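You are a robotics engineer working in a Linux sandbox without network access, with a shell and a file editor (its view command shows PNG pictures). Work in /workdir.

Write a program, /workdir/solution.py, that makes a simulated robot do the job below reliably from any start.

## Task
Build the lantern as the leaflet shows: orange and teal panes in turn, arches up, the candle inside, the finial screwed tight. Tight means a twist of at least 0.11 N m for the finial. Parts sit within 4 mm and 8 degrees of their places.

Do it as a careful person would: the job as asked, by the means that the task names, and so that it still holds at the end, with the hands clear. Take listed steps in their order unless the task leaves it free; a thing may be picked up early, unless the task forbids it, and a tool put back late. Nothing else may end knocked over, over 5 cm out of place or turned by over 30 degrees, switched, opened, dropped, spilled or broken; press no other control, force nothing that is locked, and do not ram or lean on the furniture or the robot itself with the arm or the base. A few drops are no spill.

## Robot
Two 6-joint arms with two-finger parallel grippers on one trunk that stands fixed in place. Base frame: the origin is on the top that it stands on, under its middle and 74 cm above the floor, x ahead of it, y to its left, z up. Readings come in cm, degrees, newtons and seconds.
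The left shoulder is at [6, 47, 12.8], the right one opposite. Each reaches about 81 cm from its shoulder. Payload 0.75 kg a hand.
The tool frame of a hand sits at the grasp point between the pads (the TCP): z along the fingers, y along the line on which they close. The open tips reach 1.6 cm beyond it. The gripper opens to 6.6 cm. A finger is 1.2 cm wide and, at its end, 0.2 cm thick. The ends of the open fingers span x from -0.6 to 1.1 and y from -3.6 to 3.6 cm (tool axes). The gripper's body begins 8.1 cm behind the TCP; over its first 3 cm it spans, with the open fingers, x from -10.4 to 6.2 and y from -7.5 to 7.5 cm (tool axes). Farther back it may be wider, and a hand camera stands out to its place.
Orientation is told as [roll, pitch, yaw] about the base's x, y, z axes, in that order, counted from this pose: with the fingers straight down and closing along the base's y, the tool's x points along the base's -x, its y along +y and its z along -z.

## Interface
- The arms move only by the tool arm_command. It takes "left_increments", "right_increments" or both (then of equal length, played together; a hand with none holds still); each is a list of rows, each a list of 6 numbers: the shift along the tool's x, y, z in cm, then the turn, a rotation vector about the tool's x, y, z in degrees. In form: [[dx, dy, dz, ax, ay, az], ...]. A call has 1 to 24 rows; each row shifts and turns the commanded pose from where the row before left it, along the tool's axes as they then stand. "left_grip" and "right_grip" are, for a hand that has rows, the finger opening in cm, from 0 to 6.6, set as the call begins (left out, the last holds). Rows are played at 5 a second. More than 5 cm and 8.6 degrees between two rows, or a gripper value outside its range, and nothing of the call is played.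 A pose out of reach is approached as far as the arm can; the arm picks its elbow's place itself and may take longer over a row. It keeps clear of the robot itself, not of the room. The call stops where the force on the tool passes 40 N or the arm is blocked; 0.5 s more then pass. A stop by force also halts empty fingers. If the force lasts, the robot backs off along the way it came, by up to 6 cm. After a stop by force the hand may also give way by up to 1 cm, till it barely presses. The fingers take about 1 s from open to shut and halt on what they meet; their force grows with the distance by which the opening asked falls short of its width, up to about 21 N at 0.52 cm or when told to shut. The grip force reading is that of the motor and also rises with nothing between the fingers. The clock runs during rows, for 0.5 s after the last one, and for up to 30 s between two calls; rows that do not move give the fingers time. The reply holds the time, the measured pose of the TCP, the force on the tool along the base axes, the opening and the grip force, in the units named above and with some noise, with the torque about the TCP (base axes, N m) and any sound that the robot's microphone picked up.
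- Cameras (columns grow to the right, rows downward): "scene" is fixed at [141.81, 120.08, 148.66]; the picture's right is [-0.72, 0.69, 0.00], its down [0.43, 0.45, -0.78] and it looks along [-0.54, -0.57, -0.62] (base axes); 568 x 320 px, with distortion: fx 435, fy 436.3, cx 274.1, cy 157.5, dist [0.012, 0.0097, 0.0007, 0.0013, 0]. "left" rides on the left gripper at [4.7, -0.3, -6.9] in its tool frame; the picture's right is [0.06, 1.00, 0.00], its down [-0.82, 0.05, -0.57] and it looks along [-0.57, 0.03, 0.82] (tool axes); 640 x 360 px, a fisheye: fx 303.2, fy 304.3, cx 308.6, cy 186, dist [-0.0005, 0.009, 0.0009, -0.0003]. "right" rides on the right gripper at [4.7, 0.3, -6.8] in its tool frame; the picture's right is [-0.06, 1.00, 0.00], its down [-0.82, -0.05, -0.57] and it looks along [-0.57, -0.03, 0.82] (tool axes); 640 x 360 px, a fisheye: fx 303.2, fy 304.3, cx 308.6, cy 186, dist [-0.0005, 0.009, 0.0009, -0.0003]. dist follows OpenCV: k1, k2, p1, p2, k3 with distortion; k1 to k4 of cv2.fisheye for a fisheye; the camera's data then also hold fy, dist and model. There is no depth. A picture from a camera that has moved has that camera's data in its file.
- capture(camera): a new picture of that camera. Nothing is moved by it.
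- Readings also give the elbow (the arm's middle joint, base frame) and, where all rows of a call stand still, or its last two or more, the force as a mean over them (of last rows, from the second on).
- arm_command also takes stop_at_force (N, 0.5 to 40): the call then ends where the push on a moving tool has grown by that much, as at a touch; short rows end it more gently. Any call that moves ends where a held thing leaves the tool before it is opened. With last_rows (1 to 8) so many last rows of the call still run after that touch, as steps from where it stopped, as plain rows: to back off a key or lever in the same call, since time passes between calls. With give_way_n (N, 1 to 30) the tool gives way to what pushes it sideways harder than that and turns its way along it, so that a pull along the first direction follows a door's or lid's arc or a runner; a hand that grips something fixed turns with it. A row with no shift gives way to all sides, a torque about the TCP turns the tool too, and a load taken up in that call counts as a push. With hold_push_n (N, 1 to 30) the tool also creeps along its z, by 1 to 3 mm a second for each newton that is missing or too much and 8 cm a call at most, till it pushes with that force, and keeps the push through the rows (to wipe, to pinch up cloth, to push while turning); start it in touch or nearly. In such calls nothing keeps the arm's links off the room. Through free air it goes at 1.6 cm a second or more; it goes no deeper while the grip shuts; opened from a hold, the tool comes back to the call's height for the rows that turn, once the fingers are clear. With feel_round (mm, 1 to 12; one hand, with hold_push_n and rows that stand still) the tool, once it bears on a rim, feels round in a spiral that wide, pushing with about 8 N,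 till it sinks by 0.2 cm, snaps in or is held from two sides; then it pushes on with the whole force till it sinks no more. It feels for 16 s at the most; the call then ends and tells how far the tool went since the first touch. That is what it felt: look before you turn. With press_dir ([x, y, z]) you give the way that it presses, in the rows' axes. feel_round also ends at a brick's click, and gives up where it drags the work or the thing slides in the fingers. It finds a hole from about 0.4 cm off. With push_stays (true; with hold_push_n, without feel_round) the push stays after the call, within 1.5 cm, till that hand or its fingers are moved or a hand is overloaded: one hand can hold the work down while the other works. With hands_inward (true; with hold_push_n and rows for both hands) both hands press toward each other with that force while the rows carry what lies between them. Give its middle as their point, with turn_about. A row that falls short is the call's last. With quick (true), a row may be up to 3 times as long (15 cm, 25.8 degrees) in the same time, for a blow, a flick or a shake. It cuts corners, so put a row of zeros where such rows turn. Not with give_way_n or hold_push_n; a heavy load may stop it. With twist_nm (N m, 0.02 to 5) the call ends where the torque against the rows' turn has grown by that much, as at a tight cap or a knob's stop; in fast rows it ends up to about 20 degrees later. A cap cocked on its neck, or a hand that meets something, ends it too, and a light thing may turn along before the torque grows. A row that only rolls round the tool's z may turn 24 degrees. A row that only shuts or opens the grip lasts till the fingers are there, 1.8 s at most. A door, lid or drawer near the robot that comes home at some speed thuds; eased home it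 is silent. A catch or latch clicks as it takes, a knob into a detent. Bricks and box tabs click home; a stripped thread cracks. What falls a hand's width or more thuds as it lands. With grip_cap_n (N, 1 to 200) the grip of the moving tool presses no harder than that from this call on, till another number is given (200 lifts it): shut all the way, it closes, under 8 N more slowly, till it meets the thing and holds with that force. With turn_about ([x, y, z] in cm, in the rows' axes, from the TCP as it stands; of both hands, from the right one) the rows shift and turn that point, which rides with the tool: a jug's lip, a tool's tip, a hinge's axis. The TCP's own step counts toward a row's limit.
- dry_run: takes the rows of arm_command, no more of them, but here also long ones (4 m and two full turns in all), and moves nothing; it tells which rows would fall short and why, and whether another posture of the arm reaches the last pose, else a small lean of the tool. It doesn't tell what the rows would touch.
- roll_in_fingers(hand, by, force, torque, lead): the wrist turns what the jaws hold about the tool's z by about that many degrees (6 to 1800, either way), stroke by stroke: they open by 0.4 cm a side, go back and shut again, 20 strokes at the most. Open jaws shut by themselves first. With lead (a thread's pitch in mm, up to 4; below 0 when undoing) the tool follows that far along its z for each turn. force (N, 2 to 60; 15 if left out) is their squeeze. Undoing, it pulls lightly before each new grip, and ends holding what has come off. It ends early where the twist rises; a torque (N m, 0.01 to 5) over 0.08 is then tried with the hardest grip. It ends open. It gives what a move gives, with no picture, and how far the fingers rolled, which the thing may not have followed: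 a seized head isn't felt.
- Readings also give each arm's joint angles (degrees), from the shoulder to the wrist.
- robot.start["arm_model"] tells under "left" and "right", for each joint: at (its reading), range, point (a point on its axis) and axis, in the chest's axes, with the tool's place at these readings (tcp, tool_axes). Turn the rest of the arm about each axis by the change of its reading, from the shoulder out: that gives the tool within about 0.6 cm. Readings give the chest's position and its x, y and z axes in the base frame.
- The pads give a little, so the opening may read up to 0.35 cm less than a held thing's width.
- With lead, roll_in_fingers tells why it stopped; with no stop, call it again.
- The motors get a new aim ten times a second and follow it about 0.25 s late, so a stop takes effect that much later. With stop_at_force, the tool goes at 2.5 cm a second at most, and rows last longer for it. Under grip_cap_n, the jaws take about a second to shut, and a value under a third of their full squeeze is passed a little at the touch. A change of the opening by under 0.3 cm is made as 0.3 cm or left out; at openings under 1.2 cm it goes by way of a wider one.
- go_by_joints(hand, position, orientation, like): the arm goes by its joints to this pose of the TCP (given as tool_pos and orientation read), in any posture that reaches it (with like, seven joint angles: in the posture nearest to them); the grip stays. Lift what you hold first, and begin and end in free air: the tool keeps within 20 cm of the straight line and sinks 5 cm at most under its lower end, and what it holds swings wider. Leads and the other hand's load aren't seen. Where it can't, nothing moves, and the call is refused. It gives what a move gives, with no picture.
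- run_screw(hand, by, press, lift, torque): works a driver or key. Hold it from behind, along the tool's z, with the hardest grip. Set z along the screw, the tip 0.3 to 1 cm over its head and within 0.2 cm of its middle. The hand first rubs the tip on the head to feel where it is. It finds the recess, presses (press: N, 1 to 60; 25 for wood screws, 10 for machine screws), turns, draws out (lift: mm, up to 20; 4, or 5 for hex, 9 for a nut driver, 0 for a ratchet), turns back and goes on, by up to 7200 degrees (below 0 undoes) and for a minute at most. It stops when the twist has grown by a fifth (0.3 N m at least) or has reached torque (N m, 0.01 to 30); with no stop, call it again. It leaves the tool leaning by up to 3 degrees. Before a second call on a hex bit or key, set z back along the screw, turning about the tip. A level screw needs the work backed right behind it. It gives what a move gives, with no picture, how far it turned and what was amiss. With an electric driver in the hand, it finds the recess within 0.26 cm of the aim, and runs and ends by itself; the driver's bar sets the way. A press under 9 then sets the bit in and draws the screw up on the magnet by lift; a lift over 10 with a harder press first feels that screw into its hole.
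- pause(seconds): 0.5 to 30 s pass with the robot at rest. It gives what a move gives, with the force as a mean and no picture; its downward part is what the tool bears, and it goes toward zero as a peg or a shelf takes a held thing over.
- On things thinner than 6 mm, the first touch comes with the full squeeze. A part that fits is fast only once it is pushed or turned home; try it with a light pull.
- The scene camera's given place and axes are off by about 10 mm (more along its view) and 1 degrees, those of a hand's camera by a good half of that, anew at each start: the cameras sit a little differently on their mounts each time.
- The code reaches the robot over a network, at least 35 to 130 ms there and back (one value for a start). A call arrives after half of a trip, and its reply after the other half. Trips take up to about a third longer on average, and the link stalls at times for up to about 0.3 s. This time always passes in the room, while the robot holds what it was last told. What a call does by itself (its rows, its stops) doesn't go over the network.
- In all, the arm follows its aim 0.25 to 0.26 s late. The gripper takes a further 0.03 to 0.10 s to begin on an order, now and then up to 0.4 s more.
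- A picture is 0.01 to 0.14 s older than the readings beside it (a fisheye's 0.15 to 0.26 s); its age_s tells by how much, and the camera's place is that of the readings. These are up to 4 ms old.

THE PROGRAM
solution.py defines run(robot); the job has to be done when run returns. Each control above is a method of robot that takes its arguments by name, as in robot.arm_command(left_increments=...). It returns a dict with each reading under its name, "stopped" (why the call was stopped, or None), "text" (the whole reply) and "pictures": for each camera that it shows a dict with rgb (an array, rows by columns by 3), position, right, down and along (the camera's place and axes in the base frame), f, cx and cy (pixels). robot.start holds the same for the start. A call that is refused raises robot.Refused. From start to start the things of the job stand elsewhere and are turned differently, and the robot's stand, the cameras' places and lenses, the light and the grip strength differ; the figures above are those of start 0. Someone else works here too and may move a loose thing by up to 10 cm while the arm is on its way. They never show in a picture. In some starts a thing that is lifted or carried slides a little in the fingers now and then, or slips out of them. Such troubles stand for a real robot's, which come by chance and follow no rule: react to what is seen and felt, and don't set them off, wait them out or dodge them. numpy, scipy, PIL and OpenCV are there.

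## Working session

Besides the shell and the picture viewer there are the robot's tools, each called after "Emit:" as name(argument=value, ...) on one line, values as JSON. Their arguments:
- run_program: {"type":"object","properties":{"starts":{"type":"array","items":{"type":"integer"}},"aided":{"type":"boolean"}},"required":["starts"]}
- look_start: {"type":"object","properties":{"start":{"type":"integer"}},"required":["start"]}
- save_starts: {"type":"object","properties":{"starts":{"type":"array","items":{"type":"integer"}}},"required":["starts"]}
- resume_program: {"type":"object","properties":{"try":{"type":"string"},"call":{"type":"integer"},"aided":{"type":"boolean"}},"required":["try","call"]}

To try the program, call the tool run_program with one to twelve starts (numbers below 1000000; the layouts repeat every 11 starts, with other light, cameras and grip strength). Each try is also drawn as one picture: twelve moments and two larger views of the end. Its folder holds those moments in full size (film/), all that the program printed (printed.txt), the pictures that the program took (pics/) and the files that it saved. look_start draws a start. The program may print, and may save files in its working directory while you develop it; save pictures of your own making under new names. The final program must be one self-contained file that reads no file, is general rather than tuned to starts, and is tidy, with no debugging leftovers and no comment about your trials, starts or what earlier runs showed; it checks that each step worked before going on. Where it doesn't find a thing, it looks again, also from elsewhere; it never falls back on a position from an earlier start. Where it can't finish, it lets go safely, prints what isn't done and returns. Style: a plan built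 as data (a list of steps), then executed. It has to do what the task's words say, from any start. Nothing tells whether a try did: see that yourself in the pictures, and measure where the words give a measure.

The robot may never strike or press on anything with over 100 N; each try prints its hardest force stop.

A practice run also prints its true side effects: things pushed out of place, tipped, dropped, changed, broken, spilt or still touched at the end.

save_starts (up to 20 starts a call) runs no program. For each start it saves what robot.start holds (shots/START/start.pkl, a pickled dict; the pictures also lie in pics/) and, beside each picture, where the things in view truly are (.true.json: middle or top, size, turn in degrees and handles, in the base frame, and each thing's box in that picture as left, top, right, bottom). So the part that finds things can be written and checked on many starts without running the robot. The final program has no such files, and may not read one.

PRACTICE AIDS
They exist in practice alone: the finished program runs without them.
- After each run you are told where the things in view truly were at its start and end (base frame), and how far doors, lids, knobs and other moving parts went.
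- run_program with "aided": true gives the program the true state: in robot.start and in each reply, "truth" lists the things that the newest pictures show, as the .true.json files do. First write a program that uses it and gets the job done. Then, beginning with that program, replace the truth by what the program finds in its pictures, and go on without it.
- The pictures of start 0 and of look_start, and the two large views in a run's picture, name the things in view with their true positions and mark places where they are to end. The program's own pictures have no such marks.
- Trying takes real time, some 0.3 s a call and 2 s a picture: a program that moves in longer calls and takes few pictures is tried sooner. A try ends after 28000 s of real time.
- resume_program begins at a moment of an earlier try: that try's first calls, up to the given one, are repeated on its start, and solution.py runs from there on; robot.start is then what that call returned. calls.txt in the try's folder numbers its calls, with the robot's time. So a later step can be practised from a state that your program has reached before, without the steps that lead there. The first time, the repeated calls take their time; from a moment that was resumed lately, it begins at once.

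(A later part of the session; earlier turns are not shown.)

```bash
cd /workdir; cat src/a_geom.py src/b_arm.py src/c_shape.py src/d_parts.py
```

```text
import cv2
import numpy as np
from scipy.optimize import least_squares
from scipy.spatial import ConvexHull
from scipy.spatial.transform import Rotation

# ----------------------------------------------------------------------------
# Poses: 4 x 4 matrices, centimetres and degrees
# ----------------------------------------------------------------------------


class Trouble(Exception):
    """A step did not work."""


def turn(axis, degrees):
    c, s = np.cos(np.radians(degrees)), np.sin(np.radians(degrees))
    i, j = (axis + 1) % 3, (axis + 2) % 3
    T = np.eye(4)
    T[i, i], T[i, j], T[j, i], T[j, j] = c, -s, s, c
    return T


def shift(x=0.0, y=0.0, z=0.0):
    T = np.eye(4)
    T[:3, 3] = x, y, z
    return T


def upright(x, y, z=0.0, yaw=0.0):
    return shift(x, y, z) @ turn(2, yaw)


DOWN = turn(1, 180)


def hand_pose(x, y, z, yaw=0.0, pitch=0.0):
    """Fingers down; at yaw 0 the hand's camera looks towards +x."""
    return upright(x, y, z, yaw) @ turn(1, pitch) @ DOWN


def from_vector(v):
    T = shift(*v[:3])
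    T[:3, :3] = Rotation.from_rotvec(v[3:], degrees=True).as_matrix()
    return T


def to_vector(T):
    return np.r_[T[:3, 3], Rotation.from_matrix(T[:3, :3]).as_rotvec(degrees=True)]


def inverse(T):
    out = np.eye(4)
    out[:3, :3] = T[:3, :3].T
    out[:3, 3] = -T[:3, :3].T @ T[:3, 3]
    return out


def apply(T, points):
    return np.asarray(points, float) @ T[:3, :3].T + T[:3, 3]


def yaw_of(T):
    return np.degrees(np.arctan2(T[1, 0] - T[0, 1], T[0, 0] + T[1, 1]))


def tilt_of(T):
    return np.degrees(np.arccos(np.clip(T[2, 2], -1, 1)))


def wrap(angle, period=360.0):
    return (angle + period / 2) % period - period / 2


def polar(radius, degrees, z=0.0):
    a = np.radians(degrees)
    return np.stack(np.broadcast_arrays(radius * np.cos(a), radius * np.sin(a), z), -1)


def unit(v):
    return v / (np.linalg.norm(v, axis=-1, keepdims=True) + 1e-12)


def grid(*axes):
    return np.stack(np.meshgrid(*axes, indexing="ij"), -1).reshape(-1, len(axes))


def span(half, step):
    n = int(round(half / step))
    return np.arange(-n, n + 1) * step


# ----------------------------------------------------------------------------
# The arms
# ----------------------------------------------------------------------------

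UPPER_ARM, FOREARM, WRIST, REACH = (5.96, 30.0), 30.0, 19.97, 59.8
FINGERTIP = shift(0.25, 0.0, 1.6)          # the middle of the fingertips in the tool frame
JOINT_PLAY = np.array([0.12, 0.6, 0.4, 0.2, 0.25, 0.15])   # lag of each joint behind its aim
JOINT_LOW = np.array([-170, -100, 14, -170, -100, -171])
JOINT_HIGH = np.array([170, 68, 174, 170, 123, 171])
ROOM_BY_WALL, ROOM_IN_THE_OPEN = 15.4, 22.0


class Arm:
    """One arm. Poses are those of the fingertips, corrected by the calibration."""

    def __init__(self, robot, side):
        self.robot, self.side = robot, side
        self.sign = 1 if side == "right" else -1
        chest = np.array(robot.start["chest position"])
        self.shoulder = chest + robot.start["arm_model"][side]["point"][1]
        self.room = ROOM_BY_WALL           # how far the upper arm may lean out sideways
        self.errors = np.zeros(15)         # joint offsets, sag, turn of the camera's mount
        self.take(robot.start)
        self.aim = self.q.copy()
        picture = robot.start["pictures"][side]
        eye = shift(*picture["position"])
        eye[:3, :3] = Rotation.from_matrix(np.c_[picture["right"], picture["down"], picture["along"]]).as_matrix()
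        self.eye = inverse(self.pose) @ eye   # the camera, seen from the fingertips

    def forward(self, q):
        s = self.sign
        return (shift(*self.shoulder) @ turn(2, s * q[0]) @ turn(1, q[1])
                @ shift(UPPER_ARM[0], 0, UPPER_ARM[1]) @ turn(1, q[2]) @ shift(z=FOREARM)
                @ turn(2, s * q[3]) @ turn(1, q[4]) @ turn(2, s * q[5]) @ shift(z=WRIST))

    def backward(self, T):
        """Joint angles for a tool pose as the motors read it; None if out of reach."""
        w = T[:3, 3] - WRIST * T[:3, 2] - self.shoulder
        a, b, d = np.hypot(*UPPER_ARM), FOREARM, np.linalg.norm(w)
        if not 8 < d < a + b:
            return None
        bend = np.degrees(np.arctan2(*UPPER_ARM))
        waist = np.degrees(np.arctan2(w[1], w[0]))
        elbow = np.degrees(np.arccos((d * d - a * a - b * b) / (2 * a * b))) + bend
        lift = np.degrees(np.arctan2(np.hypot(w[0], w[1]), w[2])
                          - np.arccos((d * d + a * a - b * b) / (2 * a * d))) - bend
        M = (turn(2, waist) @ turn(1, lift + elbow))[:3, :3].T @ T[:3, :3]
        roll, pitch, spin = np.degrees([np.arctan2(M[1, 2], M[0, 2]), np.arccos(np.clip(M[2, 2], -1, 1)),
                                        np.arctan2(M[2, 1], -M[2, 0])])
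        s = self.sign
        return np.array([s * waist, lift, elbow, s * roll, pitch, s * spin])

    def true_joints(self, q, errors):
        upper, fore, hand = np.sin(np.radians([q[1] + 11, q[1] + q[2], q[1] + q[2] + q[4]]))
        sag = errors[6:9] * [(upper + fore) / 2, fore, hand]
        return q + errors[:6] + [0, sag[0], sag[1], 0, sag[2], 0]

    def pose_at(self, q, errors=None):
        e = self.errors if errors is None else errors
        return self.forward(self.true_joints(q, e)) @ FINGERTIP @ from_vector(e[9:])

    def joints_for(self, T):
        """Joint readings that put the fingertips at T; None if out of reach."""
        true = self.backward(T @ inverse(FINGERTIP @ from_vector(self.errors[9:])))
        if true is None:
            return None
        q = true
        for _ in range(2):
            q = q + true - self.true_joints(q, self.errors)
        return q if np.all(q > JOINT_LOW) and np.all(q < JOINT_HIGH) and self.lean(q) < self.room else None

    @staticmethod
    def lean(q):
        """How far the top of the upper arm stands out sideways behind the shoulder."""
        waist, lift = np.radians(q[:2])
        return -UPPER_ARM[1] * np.sin(lift) * np.sin(waist) + 3.5 * abs(np.cos(waist))

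    @property
    def pose(self):
        return self.pose_at(self.q)

    def take(self, reply):
        """Take in the readings of a reply."""
        T = shift(*reply[self.side + "_tool_pos"])
        T[:3, :3] = Rotation.from_euler("xyz", reply[self.side + "_orientation"], degrees=True).as_matrix()
        told = np.delete(reply[self.side + "_joint angles"], 2)
        finer = self.backward(T @ DOWN)
        self.q = told if finer is None else told + np.clip(wrap(finer - told), -0.06, 0.06)
        self.width = reply[self.side + "_gripper_width"]
        self.reply = reply

    def play(self, aims, grip=None, **options):
        """Send joint aims as rows, cut to the length that a row may have."""
        rows, last = [], self.aim
        for aim in aims:
            step = to_vector(inverse(self.forward(last)) @ self.forward(aim))
            n = int(max(np.linalg.norm(step[:3]) / 4.5, np.linalg.norm(step[3:]) / 7.8)) + 1
            for q in np.linspace(last, aim, n + 1)[1:]:
                rows.append((to_vector(inverse(self.forward(last)) @ self.forward(q)).tolist(), q))
                last = q
        if grip is not None:
            options[self.side + "_grip"] = float(grip)
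        for k in range(0, len(rows), 24):
            part = rows[k:k + 24]
            self.take(self.robot.arm_command(**{self.side + "_increments": [r for r, _ in part]}, **options))
            self.aim = part[-1][1]
            if self.reply["stopped"] or np.abs(self.aim - self.q).max() > 12:
                self.aim = self.q.copy()
                return False
        return True

    def need(self, T):
        q = self.joints_for(T)
        if q is None:
            raise Trouble("a place is out of the %s arm's reach" % self.side)
        return q

    def follow(self, path, learn=0.0, still=0, **options):
        """Follow a path of joint angles, leading each joint by its lag.

        With learn, that share of the error at the end corrects the aim (in free air only).
        """
        aims, last, lead = [], self.q, np.zeros(6)
        for q in path:
            lead = np.clip(lead + q - last, -JOINT_PLAY, JOINT_PLAY)
            aims.append(q + lead)
            last = q
        done = self.play(aims + aims[-1:] * still, **options)
        if done and learn:
            miss = last - self.q
            small = np.clip(miss, -JOINT_PLAY - 0.3, JOINT_PLAY + 0.3)
            self.aim = self.aim - learn * small - 0.9 * (miss - small)
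        return done

    def line(self, T, start=None, pace=3.0, height=None):
        """Joint angles along the straight line to T; with a height, along an arc at that height or above."""
        A = self.pose if start is None else start
        first, last = self.q if start is None else self.need(A), self.need(T)
        way = T[:3, 3] - A[:3, 3]
        n = int(max(np.linalg.norm(way) / pace, np.abs(last - first)[[0, 3, 4, 5]].max() / (2.2 * pace))) + 1
        path = []
        for share in [] if n < 2 else (1 - np.cos(np.linspace(0, np.pi, n + 2)[1:-1])) / 2:
            P, point = self.pose_at(first + share * (last - first)), A[:3, 3] + share * way
            if height is None:
                P[:3, 3] = point
            else:
                P = self.raised(P, max(height, point[2]))
            path.append(self.need(P))
        return path + [last]

    def raised(self, T, height):
        """The pose T at that height, or as high as the arm reaches there."""
        wrist = apply(T, [0, 0, -WRIST - FINGERTIP[2, 3]]) - self.shoulder
        room = np.sqrt(max(REACH ** 2 - wrist[0] ** 2 - wrist[1] ** 2, 0)) - wrist[2]
        return shift(z=min(height - T[2, 3], room)) @ T

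    def move(self, T, pace=3.0, learn=0.3, **options):
        return self.follow(self.line(T, pace=pace), learn, **options)

    def travel(self, T, height, **options):
        """Straight up to a height, across, and straight down to T."""
        up, over = (max(P, self.raised(P, height), key=lambda Q: Q[2, 3]) for P in (self.pose, T))
        path = self.line(up) + self.line(over, up, height=height) + self.line(T, over)
        if not self.follow(path, 0.3, **options):
            raise Trouble("the %s arm was stopped on its way" % self.side)

    def settle(self, T, point=(0, 0, 0), across=0.06, along=0.2, tries=8):
        """Move till a point that rides with the hand is where pose T has it."""
        for _ in range(tries):
            self.move(T)
            miss = apply(self.pose, point) - apply(T, point)
            if np.hypot(*miss[:2]) < across and abs(miss[2]) < along:
                break
        return miss

    def relax(self):
        """Stop pushing: aim at where the arm stands."""
        self.play([self.q])

    def grip(self, width, **options):
        self.play([self.aim], grip=width, **options)
        return self.width


# ----------------------------------------------------------------------------
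# Shapes: edges (point and direction) to match, and convex solids that hide edges
# ----------------------------------------------------------------------------


def segment(a, b, step=0.4, trim=0.15):
    a, b = np.asarray(a, float), np.asarray(b, float)
    length = np.linalg.norm(b - a)
    t = np.linspace(trim / length, 1 - trim / length, max(2, int(length / step)))[:, None]
    return np.hstack([a + t * (b - a), np.tile((b - a) / length, (len(t), 1))])


def arc(radius, z, first=0, last=360, step=0.4):
    n = max(2, int(np.radians(last - first) * radius / step))
    a = first + (last - first) * (np.arange(n) + 0.5) / n
    return np.hstack([polar(radius, a, z), polar(1, a + 90)])


def outline(corners, step=0.4, trim=0.15):
    return np.vstack([segment(a, b, step, trim) for a, b in zip(corners, np.roll(corners, -1, 0))])


def faces(*polygons):
    """The planes (outward normal, distance) of the convex solid around some polygons."""
    planes = ConvexHull(np.vstack(polygons)).equations * [1, 1, 1, -1]
    return planes[np.unique(planes.round(4) + 0.0, axis=0, return_index=True)[1]]


def rectangle(x, y, z):
    return np.array([[x, y, z], [-x, y, z], [-x, -y, z], [x, -y, z]], float)


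def hexagon(radius, z):
    return polar(radius, np.arange(6) * 60.0, z)


def moved_edges(T, edges):
    return np.hstack([apply(T, edges[:, :3]), edges[:, 3:] @ T[:3, :3].T])


def moved_solids(T, solids, grow=0.0):
    out = []
    for planes in solids:
        normals = planes[:, :3] @ T[:3, :3].T
        out.append(np.c_[normals, planes[:, 3] + normals @ T[:3, 3] + grow])
    return out


def hidden(points, eye, solids):
    """Which points one of the solids hides from the eye."""
    out = np.zeros(len(points), bool)
    for planes in solids:
        a = points @ planes[:, :3].T - planes[:, 3]
        b = planes[:, :3] @ eye - planes[:, 3]
        t = a / np.where(np.abs(a - b) < 1e-9, 1e-9, a - b)
        enter = np.where((a > 0) & (b <= 0), t, 0).max(1)
        leave = np.where((a <= 0) & (b > 0), t, 1).min(1)
        out |= (enter < leave) & ~((a > 0) & (b > 0)).any(1)
    return out


class Shape:
    def __init__(self):
        self.lines, self.cones, self.solids = np.zeros((0, 6)), [], []

    def draw(self, *edges):
        self.lines = np.vstack([self.lines, *edges])
        return self

    def prism(self, lower, upper, step=0.5, rims=(True, True), ribs=True):
        self.solids.append(faces(lower, upper))
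        self.draw(*[outline(np.asarray(p), step) for p, on in zip((lower, upper), rims) if on])
        return self.draw(*[segment(a, b, step, 0.1) for a, b in zip(lower, upper) if ribs])

    def cone(self, r0, z0, r1, z1, step=0.4, rims=(True, True), sides=True):
        around = np.arange(16) * 22.5
        self.solids.append(faces(polar(r0, around, z0), polar(r1, around, z1)))
        if sides:
            self.cones.append((np.eye(4), r0, z0, r1, z1, step))
        return self.draw(*[arc(r, z, step=step) for r, z, on in zip((r0, r1), (z0, z1), rims) if on])

    def add(self, other, T=np.eye(4)):
        self.cones += [(T @ cone[0], *cone[1:]) for cone in other.cones]
        self.solids += moved_solids(T, other.solids)
        return self.draw(moved_edges(T, other.lines))

    def edges(self, eye):
        """The edges and outlines that the eye (in the shape's frame) can see."""
        parts = [self.lines]
        for T, r0, z0, r1, z1, step in self.cones:
            e = apply(inverse(T), eye)
            c = (r0 + (r1 - r0) / (z1 - z0) * (e[2] - z0)) / (np.hypot(e[0], e[1]) + 1e-9)
            for side in (-1, 1) if abs(c) < 0.98 else ():
                a = np.degrees(np.arctan2(e[1], e[0]) + side * np.arccos(c))
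                parts.append(moved_edges(T, segment(polar(r0, a, z0), polar(r1, a, z1), step, 0.1)))
        edges = np.vstack(parts)
        return edges[~hidden(edges[:, :3], eye, moved_solids(np.eye(4), self.solids, -0.04))]


def finger_shape(width):
    """Both fingers, in the frame of the fingertips."""
    def cut(side, depth, thickness):
        back, front, gap = -0.52 - 0.363 * depth, 0.52 + 0.175 * depth, 0.101 * depth
        corners = np.array([[front, gap, -depth], [back, gap, -depth], [back, thickness, -depth], [front, thickness, -depth]])
        return (corners + [0, width / 2, 0]) * [1, side, 1]

    shape = Shape()
    for side in (-1, 1):
        tip, root = cut(side, 0, 0.004), cut(side, 3, 1.525)
        shape.draw(segment(tip[0], tip[1], 0.1, 0.2), segment(tip[3], root[3], 0.25, 0.3),
                   segment(tip[1], root[1], 0.25, 0.3))
        shape.solids += [faces(tip, cut(side, 8, 4.06)), faces(cut(side, 4.9, 4.6), cut(side, 8, 8.0))]
    return shape


# ----------------------------------------------------------------------------
# The parts of the kit
# ----------------------------------------------------------------------------

SOCKET_RADIUS, SOCKET_TOP = 6.5, 2.6
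POST_HEIGHT, PEG, PANE_HEIGHT, COLLAR_TOP = 12.7, 1.8, 10.8, 7.41


def base_shape():
    sixth = Shape().cone(1.35, 0.9, 1.35, SOCKET_TOP, rims=(False, False), sides=False)
    sixth.draw(arc(1.35, SOCKET_TOP, -100, 100, 0.35),
               outline(polar(0.82, np.array([180, 300, 60]), SOCKET_TOP), 0.35, 0.3))
    wall = Shape().prism(rectangle(0.46, 3.25, 0.9), rectangle(0.46, 3.25, SOCKET_TOP), rims=(False, False), ribs=False)
    wall.draw(*[segment([x, -1.8, SOCKET_TOP], [x, 1.8, SOCKET_TOP]) for x in (-0.46, 0.46)])
    shape = Shape().prism(hexagon(9, 0), hexagon(9, 0.6), 0.55)
    for k in range(6):
        shape.add(sixth, turn(2, 60 * k) @ shift(SOCKET_RADIUS))
        shape.add(wall, turn(2, 60 * k + 30) @ shift(SOCKET_RADIUS * np.cos(np.pi / 6)))
    return shape.draw(arc(2.41, 2.27, step=0.5), arc(1.99, 2.27, step=0.5))


def post_shape():
    third = Shape().draw(arc(0.875, POST_HEIGHT, 16, 104, 0.22), arc(0.9, PEG, 16, 104, 0.15),
                         segment([0.335, -0.2, POST_HEIGHT], [0.335, 0.2, POST_HEIGHT], 0.13, 0.08))
    for y in (-0.2, 0.2):
        third.draw(segment([0.335, y, POST_HEIGHT], [0.875, y, POST_HEIGHT], 0.13, 0.1),
                   segment([0.875, y, PEG], [0.875, y, POST_HEIGHT], 0.7, 0.4))
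    shape = Shape().cone(0.9, PEG, 0.9, POST_HEIGHT, 0.5, (False, False))
    for k in range(3):
        shape.add(third, turn(2, 120 * k))
    return shape


def candle_shape():
    shape = Shape().cone(1.89, 0, 1.89, 5.65, 0.3, (True, False)).cone(1.89, 5.65, 1.73, 5.8, 0.3, (False, True), False)
    return shape.cone(0.13, 5.9, 0.46, 6.62, 0.2, (False, False)).cone(0.46, 6.62, 0.03, 7.8, 0.2, (False, False))


def box_shape(x, y, z, step=0.5):
    return Shape().prism(rectangle(x / 2, y / 2, 0), rectangle(x / 2, y / 2, z), step)


def roof_shape():
    shape = Shape().prism(hexagon(8, 0), hexagon(8.5, 1.43), ribs=False)
    shape.solids.append(faces(hexagon(8.5, 1.43), hexagon(5.31, 2.48)))
    shape.prism(hexagon(5.31, 2.48), hexagon(4.5, 3.97))
    shape.prism(hexagon(4.5, 3.97), hexagon(1.4, 5.67), rims=(False, False))
    return shape.cone(1.5, 5.4, 1.5, COLLAR_TOP, 0.3, (False, True)).cone(0.3, COLLAR_TOP, 0.3, 8.1, 0.2, (False, True))


def finial_shape():
    shape = Shape().cone(1.32, 0, 1.32, 1.35, 0.2).cone(1.32, 1.35, 0.63, 1.67, rims=(False, False), sides=False)
    return shape.cone(0.63, 1.67, 0.965, 2.46, 0.2, (False, False)).cone(0.965, 2.46, 0.05, 3.8, 0.2, (False, False))


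BASE, POST, CANDLE, ROOF, FINIAL = base_shape(), post_shape(), candle_shape(), roof_shape(), finial_shape()
MAST = Shape().cone(5.5, 0, 5.5, 3).cone(4, 3, 4, 10).cone(2.3, 10, 2.3, 70)
PANE, BLOCK, RACK = box_shape(5.7, 0.3, PANE_HEIGHT, 0.35), box_shape(9.6, 15, 2.4), box_shape(7, 21.2, 2.1)
BLOCK_SEATS = [shift(x, y, 0.7) for x in (-2.5, 2.5) for y in (-5, 0, 5)]
RACK_SEATS = [shift(0, y, 0.5) for y in np.arange(-9, 10, 3.6)]
SOCKETS = [turn(2, 60 * k) @ shift(SOCKET_RADIUS, 0, 0.9) for k in range(6)]
SLOTS = [turn(2, 60 * k + 30) @ shift(SOCKET_RADIUS * np.cos(np.pi / 6), 0, SOCKET_TOP) @ turn(2, 90) for k in range(6)]
```

```bash
cd /workdir; cat src/e_view.py src/f_calib.py
```

```text
# ----------------------------------------------------------------------------
# Pictures of the hand cameras, and fitting shapes to them
# ----------------------------------------------------------------------------


def sample(image, uv):
    uv = np.asarray(uv, np.float32)
    flat = uv.reshape(-1, 2)
    padded = np.vstack([flat, np.zeros((-len(flat) % 1024, 2), np.float32)]).reshape(-1, 1024, 2)
    out = cv2.remap(image, padded, None, cv2.INTER_LINEAR, borderMode=cv2.BORDER_REPLICATE)
    return out.reshape((-1,) + image.shape[2:])[:len(flat)].reshape(uv.shape[:-1] + image.shape[2:])


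class Fit:
    """A fitted pose, the share of its edges that were found, and how well they pin it."""

    def __init__(self, pose, share, count, information):
        self.pose, self.share, self.count, self.information = pose, share, count, information


class View:
    def __init__(self, picture, arm):
        self.rgb, self.arm, self.q, self.width = picture["rgb"], arm, arm.q.copy(), arm.width
        self.focal = np.array([picture["f"], picture["fy"]])
        self.centre = np.array([picture["cx"], picture["cy"]])
        self.dist = np.array(picture["dist"], float)
        self.size = np.array(self.rgb.shape[1::-1])
        self.image = cv2.GaussianBlur(12 * np.sqrt(self.rgb.astype(np.float32) + 4), (0, 0), 0.7)
        self.fields = {}
        self.locate()

    def locate(self):
        """Place the camera by the arm's calibration."""
        self.hand = self.arm.pose_at(self.q)
        self.camera = self.hand @ self.arm.eye
        self.eye = self.camera[:3, 3]
        self.fingers = moved_solids(self.hand, finger_shape(self.width).solids, 0.1)

    def project(self, points):
        c = (np.asarray(points, float) - self.eye) @ self.camera[:3, :3]
        r = np.hypot(c[..., 0], c[..., 1]) + 1e-12
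        t = np.arctan2(r, c[..., 2])
        bent = t * np.polyval(np.r_[self.dist[::-1], 1], t * t)
        return self.centre + self.focal * c[..., :2] * (bent / r)[..., None]

    def inside(self, uv, border=4):
        return (np.all((uv > border) & (uv < self.size - border), -1)
                & (np.linalg.norm((uv - self.centre) / self.focal, axis=-1) < 1.02))

    def shows(self, points, blockers=()):
        return self.inside(self.project(points)) & ~hidden(points, self.eye, self.fingers + list(blockers))

    def colours(self, points):
        """The colours at these points, with the table as white."""
        smooth = cv2.GaussianBlur(self.rgb.astype(np.float32), (0, 0), 1.0)
        around = grid(span(20, 1.5), span(20, 1.5), [0.0]) + [*self.eye[:2], 0]
        table = sample(smooth, self.project(around[self.shows(around)])) + 1
        table = table[table.min(1) >= np.median(table.min(1))]
        return sample(smooth, self.project(points)) / np.median(table, 0)

    def visible(self, shape, T, blockers):
        edges = shape.edges(apply(inverse(T), self.eye))
        points = apply(T, edges[:, :3])
        return edges[self.inside(self.project(points)) & ~hidden(points, self.eye, blockers)]

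    def crossing(self, edges):
        """Where edges lie in the picture, and the directions along and across them."""
        uv = self.project(edges[:, :3])
        along = unit(self.project(edges[:, :3] + 0.01 * edges[:, 3:]) - uv)
        return uv, along, along[:, ::-1] * [-1, 1]

    def find_edges(self, edges, reach):
        """The nearest clear edge of the picture across each given one, within reach pixels."""
        uv, along, across = self.crossing(edges)
        s = span(reach + 1, 0.5)
        line = uv[:, None] + s[:, None] * across[:, None]
        profile = sum(sample(self.image, line + k * along[:, None]) for k in (-1, 0, 1)) / 3
        slope = np.linalg.norm(profile[:, 2:] - profile[:, :-2], axis=2) / np.sqrt(3)
        s, middle = s[2:-2], slope[:, 1:-1]
        peaks = (middle >= slope[:, :-2]) & (middle >= slope[:, 2:]) & (middle > 2.0)
        merit = peaks * np.minimum(middle, 10) * np.exp(-(s / reach) ** 2)
        i, k = merit.argmax(1), np.arange(len(edges))
        a, b, c = slope[k, i], slope[k, i + 1], slope[k, i + 2]
        offset = s[i] + np.clip(0.25 * (a - c) / np.minimum(a - 2 * b + c, -1e-6), -0.25, 0.25)
        return uv + offset[:, None] * across, across, merit.max(1) > 0

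    def fit(self, shape, T, sigma, blockers=(), reaches=(5, 3, 2, 2), prior=None):
        """Fit a shape's pose; sigma tells how far (cm, degrees, in its frame) it may be from the prior."""
        prior = T if prior is None else prior
        stiffness = 1 / np.maximum(np.asarray(sigma, float), 1e-4) ** 2
        blockers = self.fingers + list(blockers)
        for reach in reaches:
            edges = self.visible(shape, T, blockers)
            if len(edges) < 8:
                return Fit(prior, 0.0, 0, np.zeros((6, 6)))
            found, across, ok = self.find_edges(moved_edges(T, edges), reach)
            for _ in range(3):
                points = apply(T, edges[:, :3])
                uv = self.project(points)
                miss = np.sum((found - uv) * across, 1)
                pull = np.stack([np.sum((self.project(points + 0.01 * T[:3, k]) - uv) * across, 1) / 0.01
                                 for k in range(3)], 1)
                J = np.hstack([pull, np.radians(np.cross(edges[:, :3], pull))])
                weight = ok / (1 + (miss / (0.25 * reach)) ** 2) / (0.5 * reach) ** 2
                information = J.T @ (J * weight[:, None])
                away = to_vector(inverse(prior) @ T)
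                T = T @ from_vector(np.linalg.solve(information + np.diag(stiffness),
                                                    J.T @ (weight * miss) - stiffness * away))
        good = ok & (np.abs(miss) < 0.9)
        return Fit(T, good.mean(), int(good.sum()), information)

    def edge_field(self, blur):
        """For each pixel the direction (as a doubled angle) of the edges near it."""
        if blur not in self.fields:
            gx, gy = (cv2.Sobel(self.image, cv2.CV_32F, 1 - k, k, scale=1 / 8) for k in (0, 1))
            xx, yy, xy = (gx * gx).mean(2), (gy * gy).mean(2), (gx * gy).mean(2)
            self.fields[blur] = cv2.GaussianBlur(np.dstack([xx - yy, 2 * xy]) / (xx + yy + 9)[..., None], (0, 0), blur)
        return self.fields[blur]

    def sweep(self, shape, T, offsets, blockers=(), blur=1.5, points=160):
        """Rate many small changes of a pose (rows of 6) by the edges under the shape."""
        edges = self.visible(shape, T, self.fingers + list(blockers))
        if len(edges) < 8:
            return np.zeros(len(offsets))
        edges = edges[::max(1, len(edges) // points)]
        across = self.crossing(moved_edges(T, edges))[2]
        doubled = np.c_[across[:, 0] ** 2 - across[:, 1] ** 2, 2 * across[:, 0] * across[:, 1]]
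        turns = Rotation.from_rotvec(offsets[:, 3:], degrees=True).as_matrix()
        places = edges[:, :3] @ turns.transpose(0, 2, 1) + offsets[:, None, :3]
        return np.sum(sample(self.edge_field(blur), self.project(apply(T, places))) * doubled, 2).mean(1)

    def search(self, shape, T, offsets, sigma, blockers=(), blur=1.5, keep=3):
        """Sweep, then fit from the best few places."""
        rating, fits = self.sweep(shape, T, offsets, blockers, blur), []
        steps = np.array([np.diff(np.unique(c)).min() if np.ptp(c) else 1 for c in offsets.T])
        for _ in range(keep):
            best = offsets[rating.argmax()]
            fits.append(self.fit(shape, T @ from_vector(best), sigma, blockers))
            rating[np.all(np.abs(offsets - best) < 2.5 * steps, 1)] = -1
        return max(fits, key=lambda f: f.count * f.share)


def changes(x=(0, 1), y=(0, 1), z=(0, 1), roll=(0, 1), pitch=(0, 1), yaw=(0, 1)):
    """All combinations of changes of a pose, each given as (half range, step)."""
    return grid(*[span(*r) for r in (x, y, z, roll, pitch, yaw)])


# ----------------------------------------------------------------------------
# Calibration: the camera against the fingertips, and the joints against the lantern's base
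# ----------------------------------------------------------------------------


def calibrate_eye(arm, views):
    """Find the fingertips in the pictures, and so the camera's place on the hand."""
    offsets = changes((1.0, 0.07), (1.0, 0.07), (1.8, 0.12))
    offsets[:, :3] = offsets[:, :3] @ arm.eye[:3, :3].T
    found = []
    for view in views:
        shape, view.fingers = finger_shape(view.width), []
        shape.solids = []
        start = np.median(found, 0) if found else offsets[view.sweep(shape, view.hand, offsets).argmax()]
        fit = view.fit(shape, view.hand @ from_vector(start), [1, 1, 1, 0.8, 0.8, 0.8], reaches=(4, 3, 2, 2))
        if fit.share > 0.85:
            found.append(to_vector(inverse(view.hand) @ fit.pose))
    if found:
        arm.eye = inverse(from_vector(np.median(found, 0))) @ arm.eye
    for view in views:
        view.locate()
    return found


ERROR_SIGMA = np.r_[[1.5] * 6, [0.7] * 3, [0.15] * 3, [0.6] * 3]


def calibrate_joints(sightings):
    """Fit the arms' errors to sightings (view, name, fit) of things that stand still on the table."""
    arms = list({view.arm.side: view.arm for view, _, _ in sightings}.values())
    places = {name: upright(*fit.pose[:2, 3], 0, yaw_of(fit.pose)) for _, name, fit in sightings}
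    names, terms = list(places), []
    for view, name, fit in sightings:
        spread = np.linalg.inv(fit.information + 1e-4 * np.eye(6)) + np.diag([0.06] * 3 + [0.15] * 3) ** 2
        terms.append((view, name, inverse(view.hand) @ fit.pose, np.linalg.cholesky(np.linalg.inv(spread)).T))

    def unpack(x):
        errors = {arm.side: x[15 * k:15 * k + 15] for k, arm in enumerate(arms)}
        moves = x[15 * len(arms):].reshape(-1, 3)
        return errors, {name: places[name] @ upright(m[0], m[1], 0, m[2]) for name, m in zip(names, moves)}

    def misses(x):
        errors, poses = unpack(x)
        out = [e / ERROR_SIGMA for e in errors.values()]
        for view, name, seen, weight in terms:
            miss = to_vector(inverse(view.arm.pose_at(view.q, errors[view.arm.side]) @ seen) @ poses[name])
            miss[5] = wrap(miss[5], 60)
            out.append(weight @ miss)
        return np.concatenate(out)

    x = np.r_[np.concatenate([arm.errors for arm in arms]), np.zeros(3 * len(names))]
    x = least_squares(misses, x, max_nfev=6).x
    result = least_squares(misses, x, loss="soft_l1", f_scale=2.0, max_nfev=10)
    errors, poses = unpack(result.x)
    for arm in arms:
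        arm.errors = errors[arm.side]
    for view, _, _ in sightings:
        view.locate()
    return poses, result
```

```bash
cd /workdir; cat src/g_things.py src/g_tz_find.py src/h_builder.py
```

```text
# ----------------------------------------------------------------------------
# The things on the table, and how a hand keeps clear of them
# ----------------------------------------------------------------------------


class Thing:
    """A thing that stands on the table, with the parts that stand in it."""

    def __init__(self, name, body, symmetry, parts=(), pose=None):
        self.name, self.body, self.symmetry, self.pose = name, body, symmetry, pose
        self.parts = dict(parts)           # key: (shape, seat)

    def shape(self):
        whole = Shape().add(self.body)
        for shape, seat in self.parts.values():
            whole.add(shape, seat)
        return whole

    def solids(self, grow=0.0, body=True, without=()):
        own = [(self.body, np.eye(4))] * body + [part for key, part in self.parts.items() if key not in without]
        return [] if self.pose is None else [s for shape, seat in own
                                             for s in moved_solids(self.pose @ seat, shape.solids, grow)]


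def hand_points(width):
    """Points on the outside of the fingers and on the underside of the gripper's body."""
    depth = np.arange(0.0, 9.7, 1.2)
    across = width / 2 + 0.2 + 0.51 * depth + 2.0 * (depth > 4.6)
    fingers = [np.c_[x * (0.55 + 0.36 * depth), y * np.minimum(across, 7.5), -depth] for x in (-1, 0, 1) for y in (-1, 1)]
    body = grid(np.linspace(-10.6, 6, 9), np.linspace(-7.5, 7.5, 9), [-9.7])
    return np.vstack(fingers + [body[(np.abs(body[:, 0]) < 3) | (np.abs(body[:, 1]) < 4)]])


class Obstacles:
    def __init__(self, solids):
        self.planes = np.vstack(solids)
        self.starts = np.cumsum([0] + [len(s) for s in solids[:-1]])

    def gaps(self, points):
        """How far each point is from the nearest solid."""
        return np.maximum.reduceat(points @ self.planes[:, :3].T - self.planes[:, 3], self.starts, 1).min(1)


def awkwardness(arm, T, heights, points, obstacles):
    """How unfit the pose T is for the arm, when the hand has to rise from it by these heights."""
    cost = 0.0
    for height in heights:
        q = arm.joints_for(shift(z=height) @ T)
        if q is None or arm.lean(q) > arm.room - 0.7 or q[2] < 24 or q[4] > JOINT_HIGH[4] - 6:
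            return np.inf
        cost = max(cost, (q[5] / 110) ** 2 + (max(abs(q[5]) - 150, 0) / 6) ** 2 + (max(50 - q[2], 0) / 12) ** 2)
    gaps = obstacles.gaps(apply(T, points))
    return cost + 4 * np.sum(np.sort(np.maximum(1.2 - gaps, 0))[-3:] ** 2) + 40 * (gaps.min() < 0)


# ----------------------------------------------------------------------------
# Finding things on the table
# ----------------------------------------------------------------------------

CELL = 0.4


def colour_chart(views, points):
    """How surely every view that shows a point sees something coloured there (0 to 1)."""
    chart = np.full(len(points), np.nan)
    for view in views:
        seen = view.shows(points, MAST.solids) & (unit(view.eye - points)[:, 2] > 0.6)
        if seen.any():
            c = view.colours(points[seen])
            chart[seen] = np.fmin(chart[seen], np.clip((np.ptp(c, axis=1) / (c.max(1) + 0.1) - 0.1) / 0.12, 0, 1))
    return np.nan_to_num(chart, nan=0.4)


def peaks(rating, apart, count):
    """The indices of the best cells of a chart that lie some cells apart."""
    rating, out = rating.copy(), []
    for _ in range(count):
        i, j = np.unravel_index(rating.argmax(), rating.shape)
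        out.append((i, j))
        rating[max(i - apart, 0):i + apart + 1, max(j - apart, 0):j + apart + 1] = -np.inf
    return out


def by_colour(views, shape, symmetry, xs, ys, free):
    """Likely poses of a coloured thing, from its footprint."""
    chart = colour_chart(views, grid(xs, ys, [0.5])).reshape(len(xs), len(ys)).astype(np.float32)
    cells = span(np.hypot(*shape.lines[:, :2].T).max() + 2.5, CELL)
    yaws, ratings = np.arange(0, max(symmetry, 1), 4.0), []
    for yaw in yaws:
        gaps = Obstacles(moved_solids(turn(2, yaw), shape.solids)).gaps(grid(cells, cells, [0.15]))
        inner, rim = gaps < 0, (gaps > 0.5) & (gaps < 2)
        mask = (inner / inner.sum() - 0.8 * rim / rim.sum()).reshape(len(cells), -1).astype(np.float32)
        ratings.append(cv2.filter2D(chart, -1, mask, borderType=cv2.BORDER_REPLICATE))
    best, rating = np.argmax(ratings, 0), np.where(free, np.max(ratings, 0), -1)
    return [upright(xs[i], ys[j], 0, yaws[best[i, j]]) for i, j in peaks(rating, 5, 5)
            if rating[i, j] > max(0.3, rating.max() - 0.25)]


def by_outline(views, shape, xs, ys, free, blockers):
    """Likely places of a round thing, from its outline."""
    total, count = np.zeros(free.shape), np.zeros(free.shape)
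    for i, j in grid(np.arange(0, len(xs), 12), np.arange(0, len(ys), 12)):
        tile = np.s_[i:i + 12, j:j + 12]
        places = grid(xs[tile[0]], ys[tile[1]], [0.0])
        middle = places.mean(0)
        for view in views if free[tile].any() else ():
            seen = view.shows(places + [0, 0, 4], blockers) & (unit(view.eye - places)[:, 2] > 0.6)
            if seen.mean() > 0.3:
                rating = view.sweep(shape, shift(*middle), np.c_[places - middle, 0 * places], blur=2.0)
                total[tile] += (seen * rating).reshape(total[tile].shape)
                count[tile] += seen.reshape(total[tile].shape)
    return [upright(xs[i], ys[j]) for i, j in peaks(np.where(free, total / (count + 1), -1), 5, 4)]


def confirm(views, shape, T, symmetry, blockers):
    """Fit a guess in the views that show it best. Gives the share of edges found, and the sightings."""
    def worth(view):
        return len(view.visible(shape, T, view.fingers + blockers)) / np.linalg.norm(view.eye - T[:3, 3])

    ranked = sorted(views, key=worth, reverse=True)[:3]
    offsets = changes((1.5, 0.25), (1.5, 0.25), yaw=(8 * bool(symmetry), 2))
    sigma = [1, 1, 0.3, 0.7, 0.7, 3 if symmetry else 0]
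    fits = [(view, view.search(shape, T, offsets, sigma, blockers, 2.0, 2))
            for view in ranked if worth(view) > 0.5 * worth(ranked[0])]
    return (np.mean([fit.share for _, fit in fits]) if fits else 0.0), fits


def find(thing, views, low, high, others):
    """Search a stretch of the table for a thing. Gives the share of its edges found, and the sightings."""
    xs, ys = (np.arange(a, b, CELL) for a, b in zip(low, high))
    free = (Obstacles(others).gaps(grid(xs, ys, [0.5])) > 1).reshape(len(xs), len(ys))
    if thing.body is CANDLE:
        guesses = by_outline(views, CANDLE, xs, ys, free, others)
    else:
        guesses = by_colour(views, thing.body, min(thing.symmetry, 180), xs, ys, free)
        guesses += [T @ turn(2, 180) for T in guesses if thing.symmetry > 180]
    results = [confirm(views, thing.shape(), T, thing.symmetry, others) for T in guesses]
    note("  find", thing.name, [(round(s, 2), T[:2, 3].round(1)) for (s, _), T in zip(results, guesses)])
    return max(results, key=lambda r: r[0], default=(0.0, []))


def table_end(views, sign):
    """How far to the side the table reaches; None if its edge is not plain to see."""
    ends = []
    for view in views:
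        out = np.arange(48, 72, 0.25)
        lines = np.stack([grid([x], -sign * out, [0.0]) for x in np.arange(18, 33)])
        lines = lines[[view.shows(line[:64]).all() for line in lines]]
        if len(lines) >= 5:
            c = np.log(view.colours(lines) + 0.05)
            step = np.median(np.linalg.norm(c[:, 4:] - c[:, :-4], axis=2), 0)
            if step.max() > 0.2:
                ends.append(out[2:-2][np.argmax(step > max(0.2, 0.4 * step.max()))])
    note("  ends", ends)
    return np.median(ends) if ends else None


# ----------------------------------------------------------------------------
# The builder: fetching parts and putting them in
# ----------------------------------------------------------------------------

TALLEST = 13.5                             # the tops of the posts


def note(*words):
    print(*words)


class Builder:
    def __init__(self, robot):
        self.robot = robot
        self.arms = [Arm(robot, "left"), Arm(robot, "right")]
        self.base = Thing("base", BASE, 60)
        self.block = Thing("post block", BLOCK, 360, enumerate((POST, seat) for seat in BLOCK_SEATS))
        self.rack = Thing("pane rack", RACK, 180, enumerate((PANE, seat) for seat in RACK_SEATS))
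        self.candle, self.roof, self.finial = Thing("candle", CANDLE, 0), Thing("roof", ROOF, 60), Thing("finial", FINIAL, 0)
        self.things = [self.base, self.block, self.rack, self.candle, self.roof, self.finial,
                       Thing("mast", MAST, 0, pose=np.eye(4))]
        self.headroom = TALLEST + 2        # where an empty hand clears everything

    def look(self, arm):
        return View(self.robot.capture(camera=arm.side)["pictures"][arm.side], arm)

    def solids(self, but=None, key=None, grow=0.0):
        """The solids of everything on the table, but for one thing or one of its parts."""
        return [s for thing in self.things if thing is not but or key is not None
                for s in thing.solids(grow, without=[key] * (thing is but))]

    def arm_for(self, thing):
        """The arm on that thing's side; the other one makes room."""
        arm, other = self.arms if thing.pose[1, 3] > 0 else self.arms[::-1]
        if abs(other.pose[1, 3]) < 26:
            self.park(other)
        return arm

    def park(self, arm):
        arm.travel(hand_pose(24, -29 * arm.sign, 22, 20 * arm.sign), self.headroom)

    def refit(self, view, thing, sigma=(1, 1, 0.2, 0.4, 0.4, 3), reach=0.8):
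        fit = view.search(thing.shape(), thing.pose, changes((reach, 0.2), (reach, 0.2)), sigma, self.solids(thing, grow=0.1), keep=1)
        note("  refit", thing.name, round(fit.share, 2), fit.count, to_vector(inverse(thing.pose) @ fit.pose))
        thing.pose = fit.pose
        return fit

    def choose_grasp(self, arm, thing, key, kind, seats):
        """The best way (in the part's frame) to hold a part for taking it and for putting it on one of the seats."""
        part = thing.pose if key is None else thing.pose @ thing.parts[key][1]
        points, obstacles = hand_points(kind.opening), Obstacles(self.solids(thing, key))
        rise = np.array([0, 0.5, 1]) * (TALLEST + 1 - part[2, 3])
        best = (np.inf, None, None)
        for pitch in kind.pitches:
            for yaw in kind.yaws:
                grasp = hand_pose(0, 0, kind.grip_height, yaw, pitch)
                cost = (pitch / 8) ** 2
                if cost < best[0]:
                    cost += awkwardness(arm, part @ grasp, rise, points, obstacles)
                for seat in seats if cost < best[0] else ():
                    total = cost + awkwardness(arm, self.base.pose @ seat @ grasp, (0, kind.depth + 1), points, obstacles)
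                    best = min(best, (total, grasp, seat), key=lambda b: b[0])
                    if total == best[0]:
                        why = pitch, yaw
        if best[1] is None:
            raise Trouble("no way to reach the %s" % kind.name)
        note("  grasp", round(best[0], 2), why)
        return best[1:]

    def fetch(self, arm, thing, key, kind, seats):
        """Take a part. Gives its pose in the hand and the seat that suits the grasp."""
        grasp, seat = self.choose_grasp(arm, thing, key, kind, seats)
        own = np.eye(4) if key is None else thing.parts[key][1]
        arm.travel(shift(z=kind.height - kind.grip_height + 1.5) @ thing.pose @ own @ grasp, self.headroom,
                   still=1, grip=kind.opening)
        view = self.look(arm)
        self.refit(view, thing)
        part = thing.pose @ own
        if key is not None:
            fit = view.fit(kind.shape, part, [0.1, 0.1, 0.05, 1, 1, 4], self.solids(thing, key, 0.05))
            note("  part", round(fit.share, 2), fit.count, to_vector(inverse(part) @ fit.pose))
            part = fit.pose
        arm.move(shift(z=0.6) @ part @ grasp, pace=1.5)
        arm.settle(part @ grasp, across=0.1, tries=3)
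        arm.grip(0)
        note("  width", arm.width, to_vector(inverse(part @ grasp) @ arm.pose))
        if key is None:
            thing.pose = None
        else:
            del thing.parts[key]
        return inverse(arm.pose) @ part, seat


class Kind:
    """How one kind of part is held and put in."""

    def __init__(self, name, shape, height, grip_height, opening, depth, yaws, pitches):
        self.name, self.shape, self.height, self.grip_height = name, shape, height, grip_height
        self.opening, self.depth, self.yaws, self.pitches = opening, depth, yaws, pitches


ANY_YAW, ANY_PITCH = range(0, 360, 15), (0, 5, -5, 10, -10, 15, -15, 20, -20, 25, 30)
CANDLE_KIND = Kind("candle", CANDLE, 7.8, 3.6, 5.6, 1.47, ANY_YAW, ANY_PITCH)
POST_KIND = Kind("post", POST, POST_HEIGHT, 9.7, 3.4, PEG, ANY_YAW, ANY_PITCH)
PANE_KIND = Kind("pane", PANE, PANE_HEIGHT, 7.2, 1.4, PANE_HEIGHT, (0, 180), ANY_PITCH)
ROOF_KIND = Kind("roof", ROOF, 8.1, 5.9, 5.0, 1.5, ANY_YAW, ANY_PITCH)
FINIAL_KIND = Kind("finial", FINIAL, 3.8, 0.4, 4.6, 0.7, ANY_YAW, ANY_PITCH)
```

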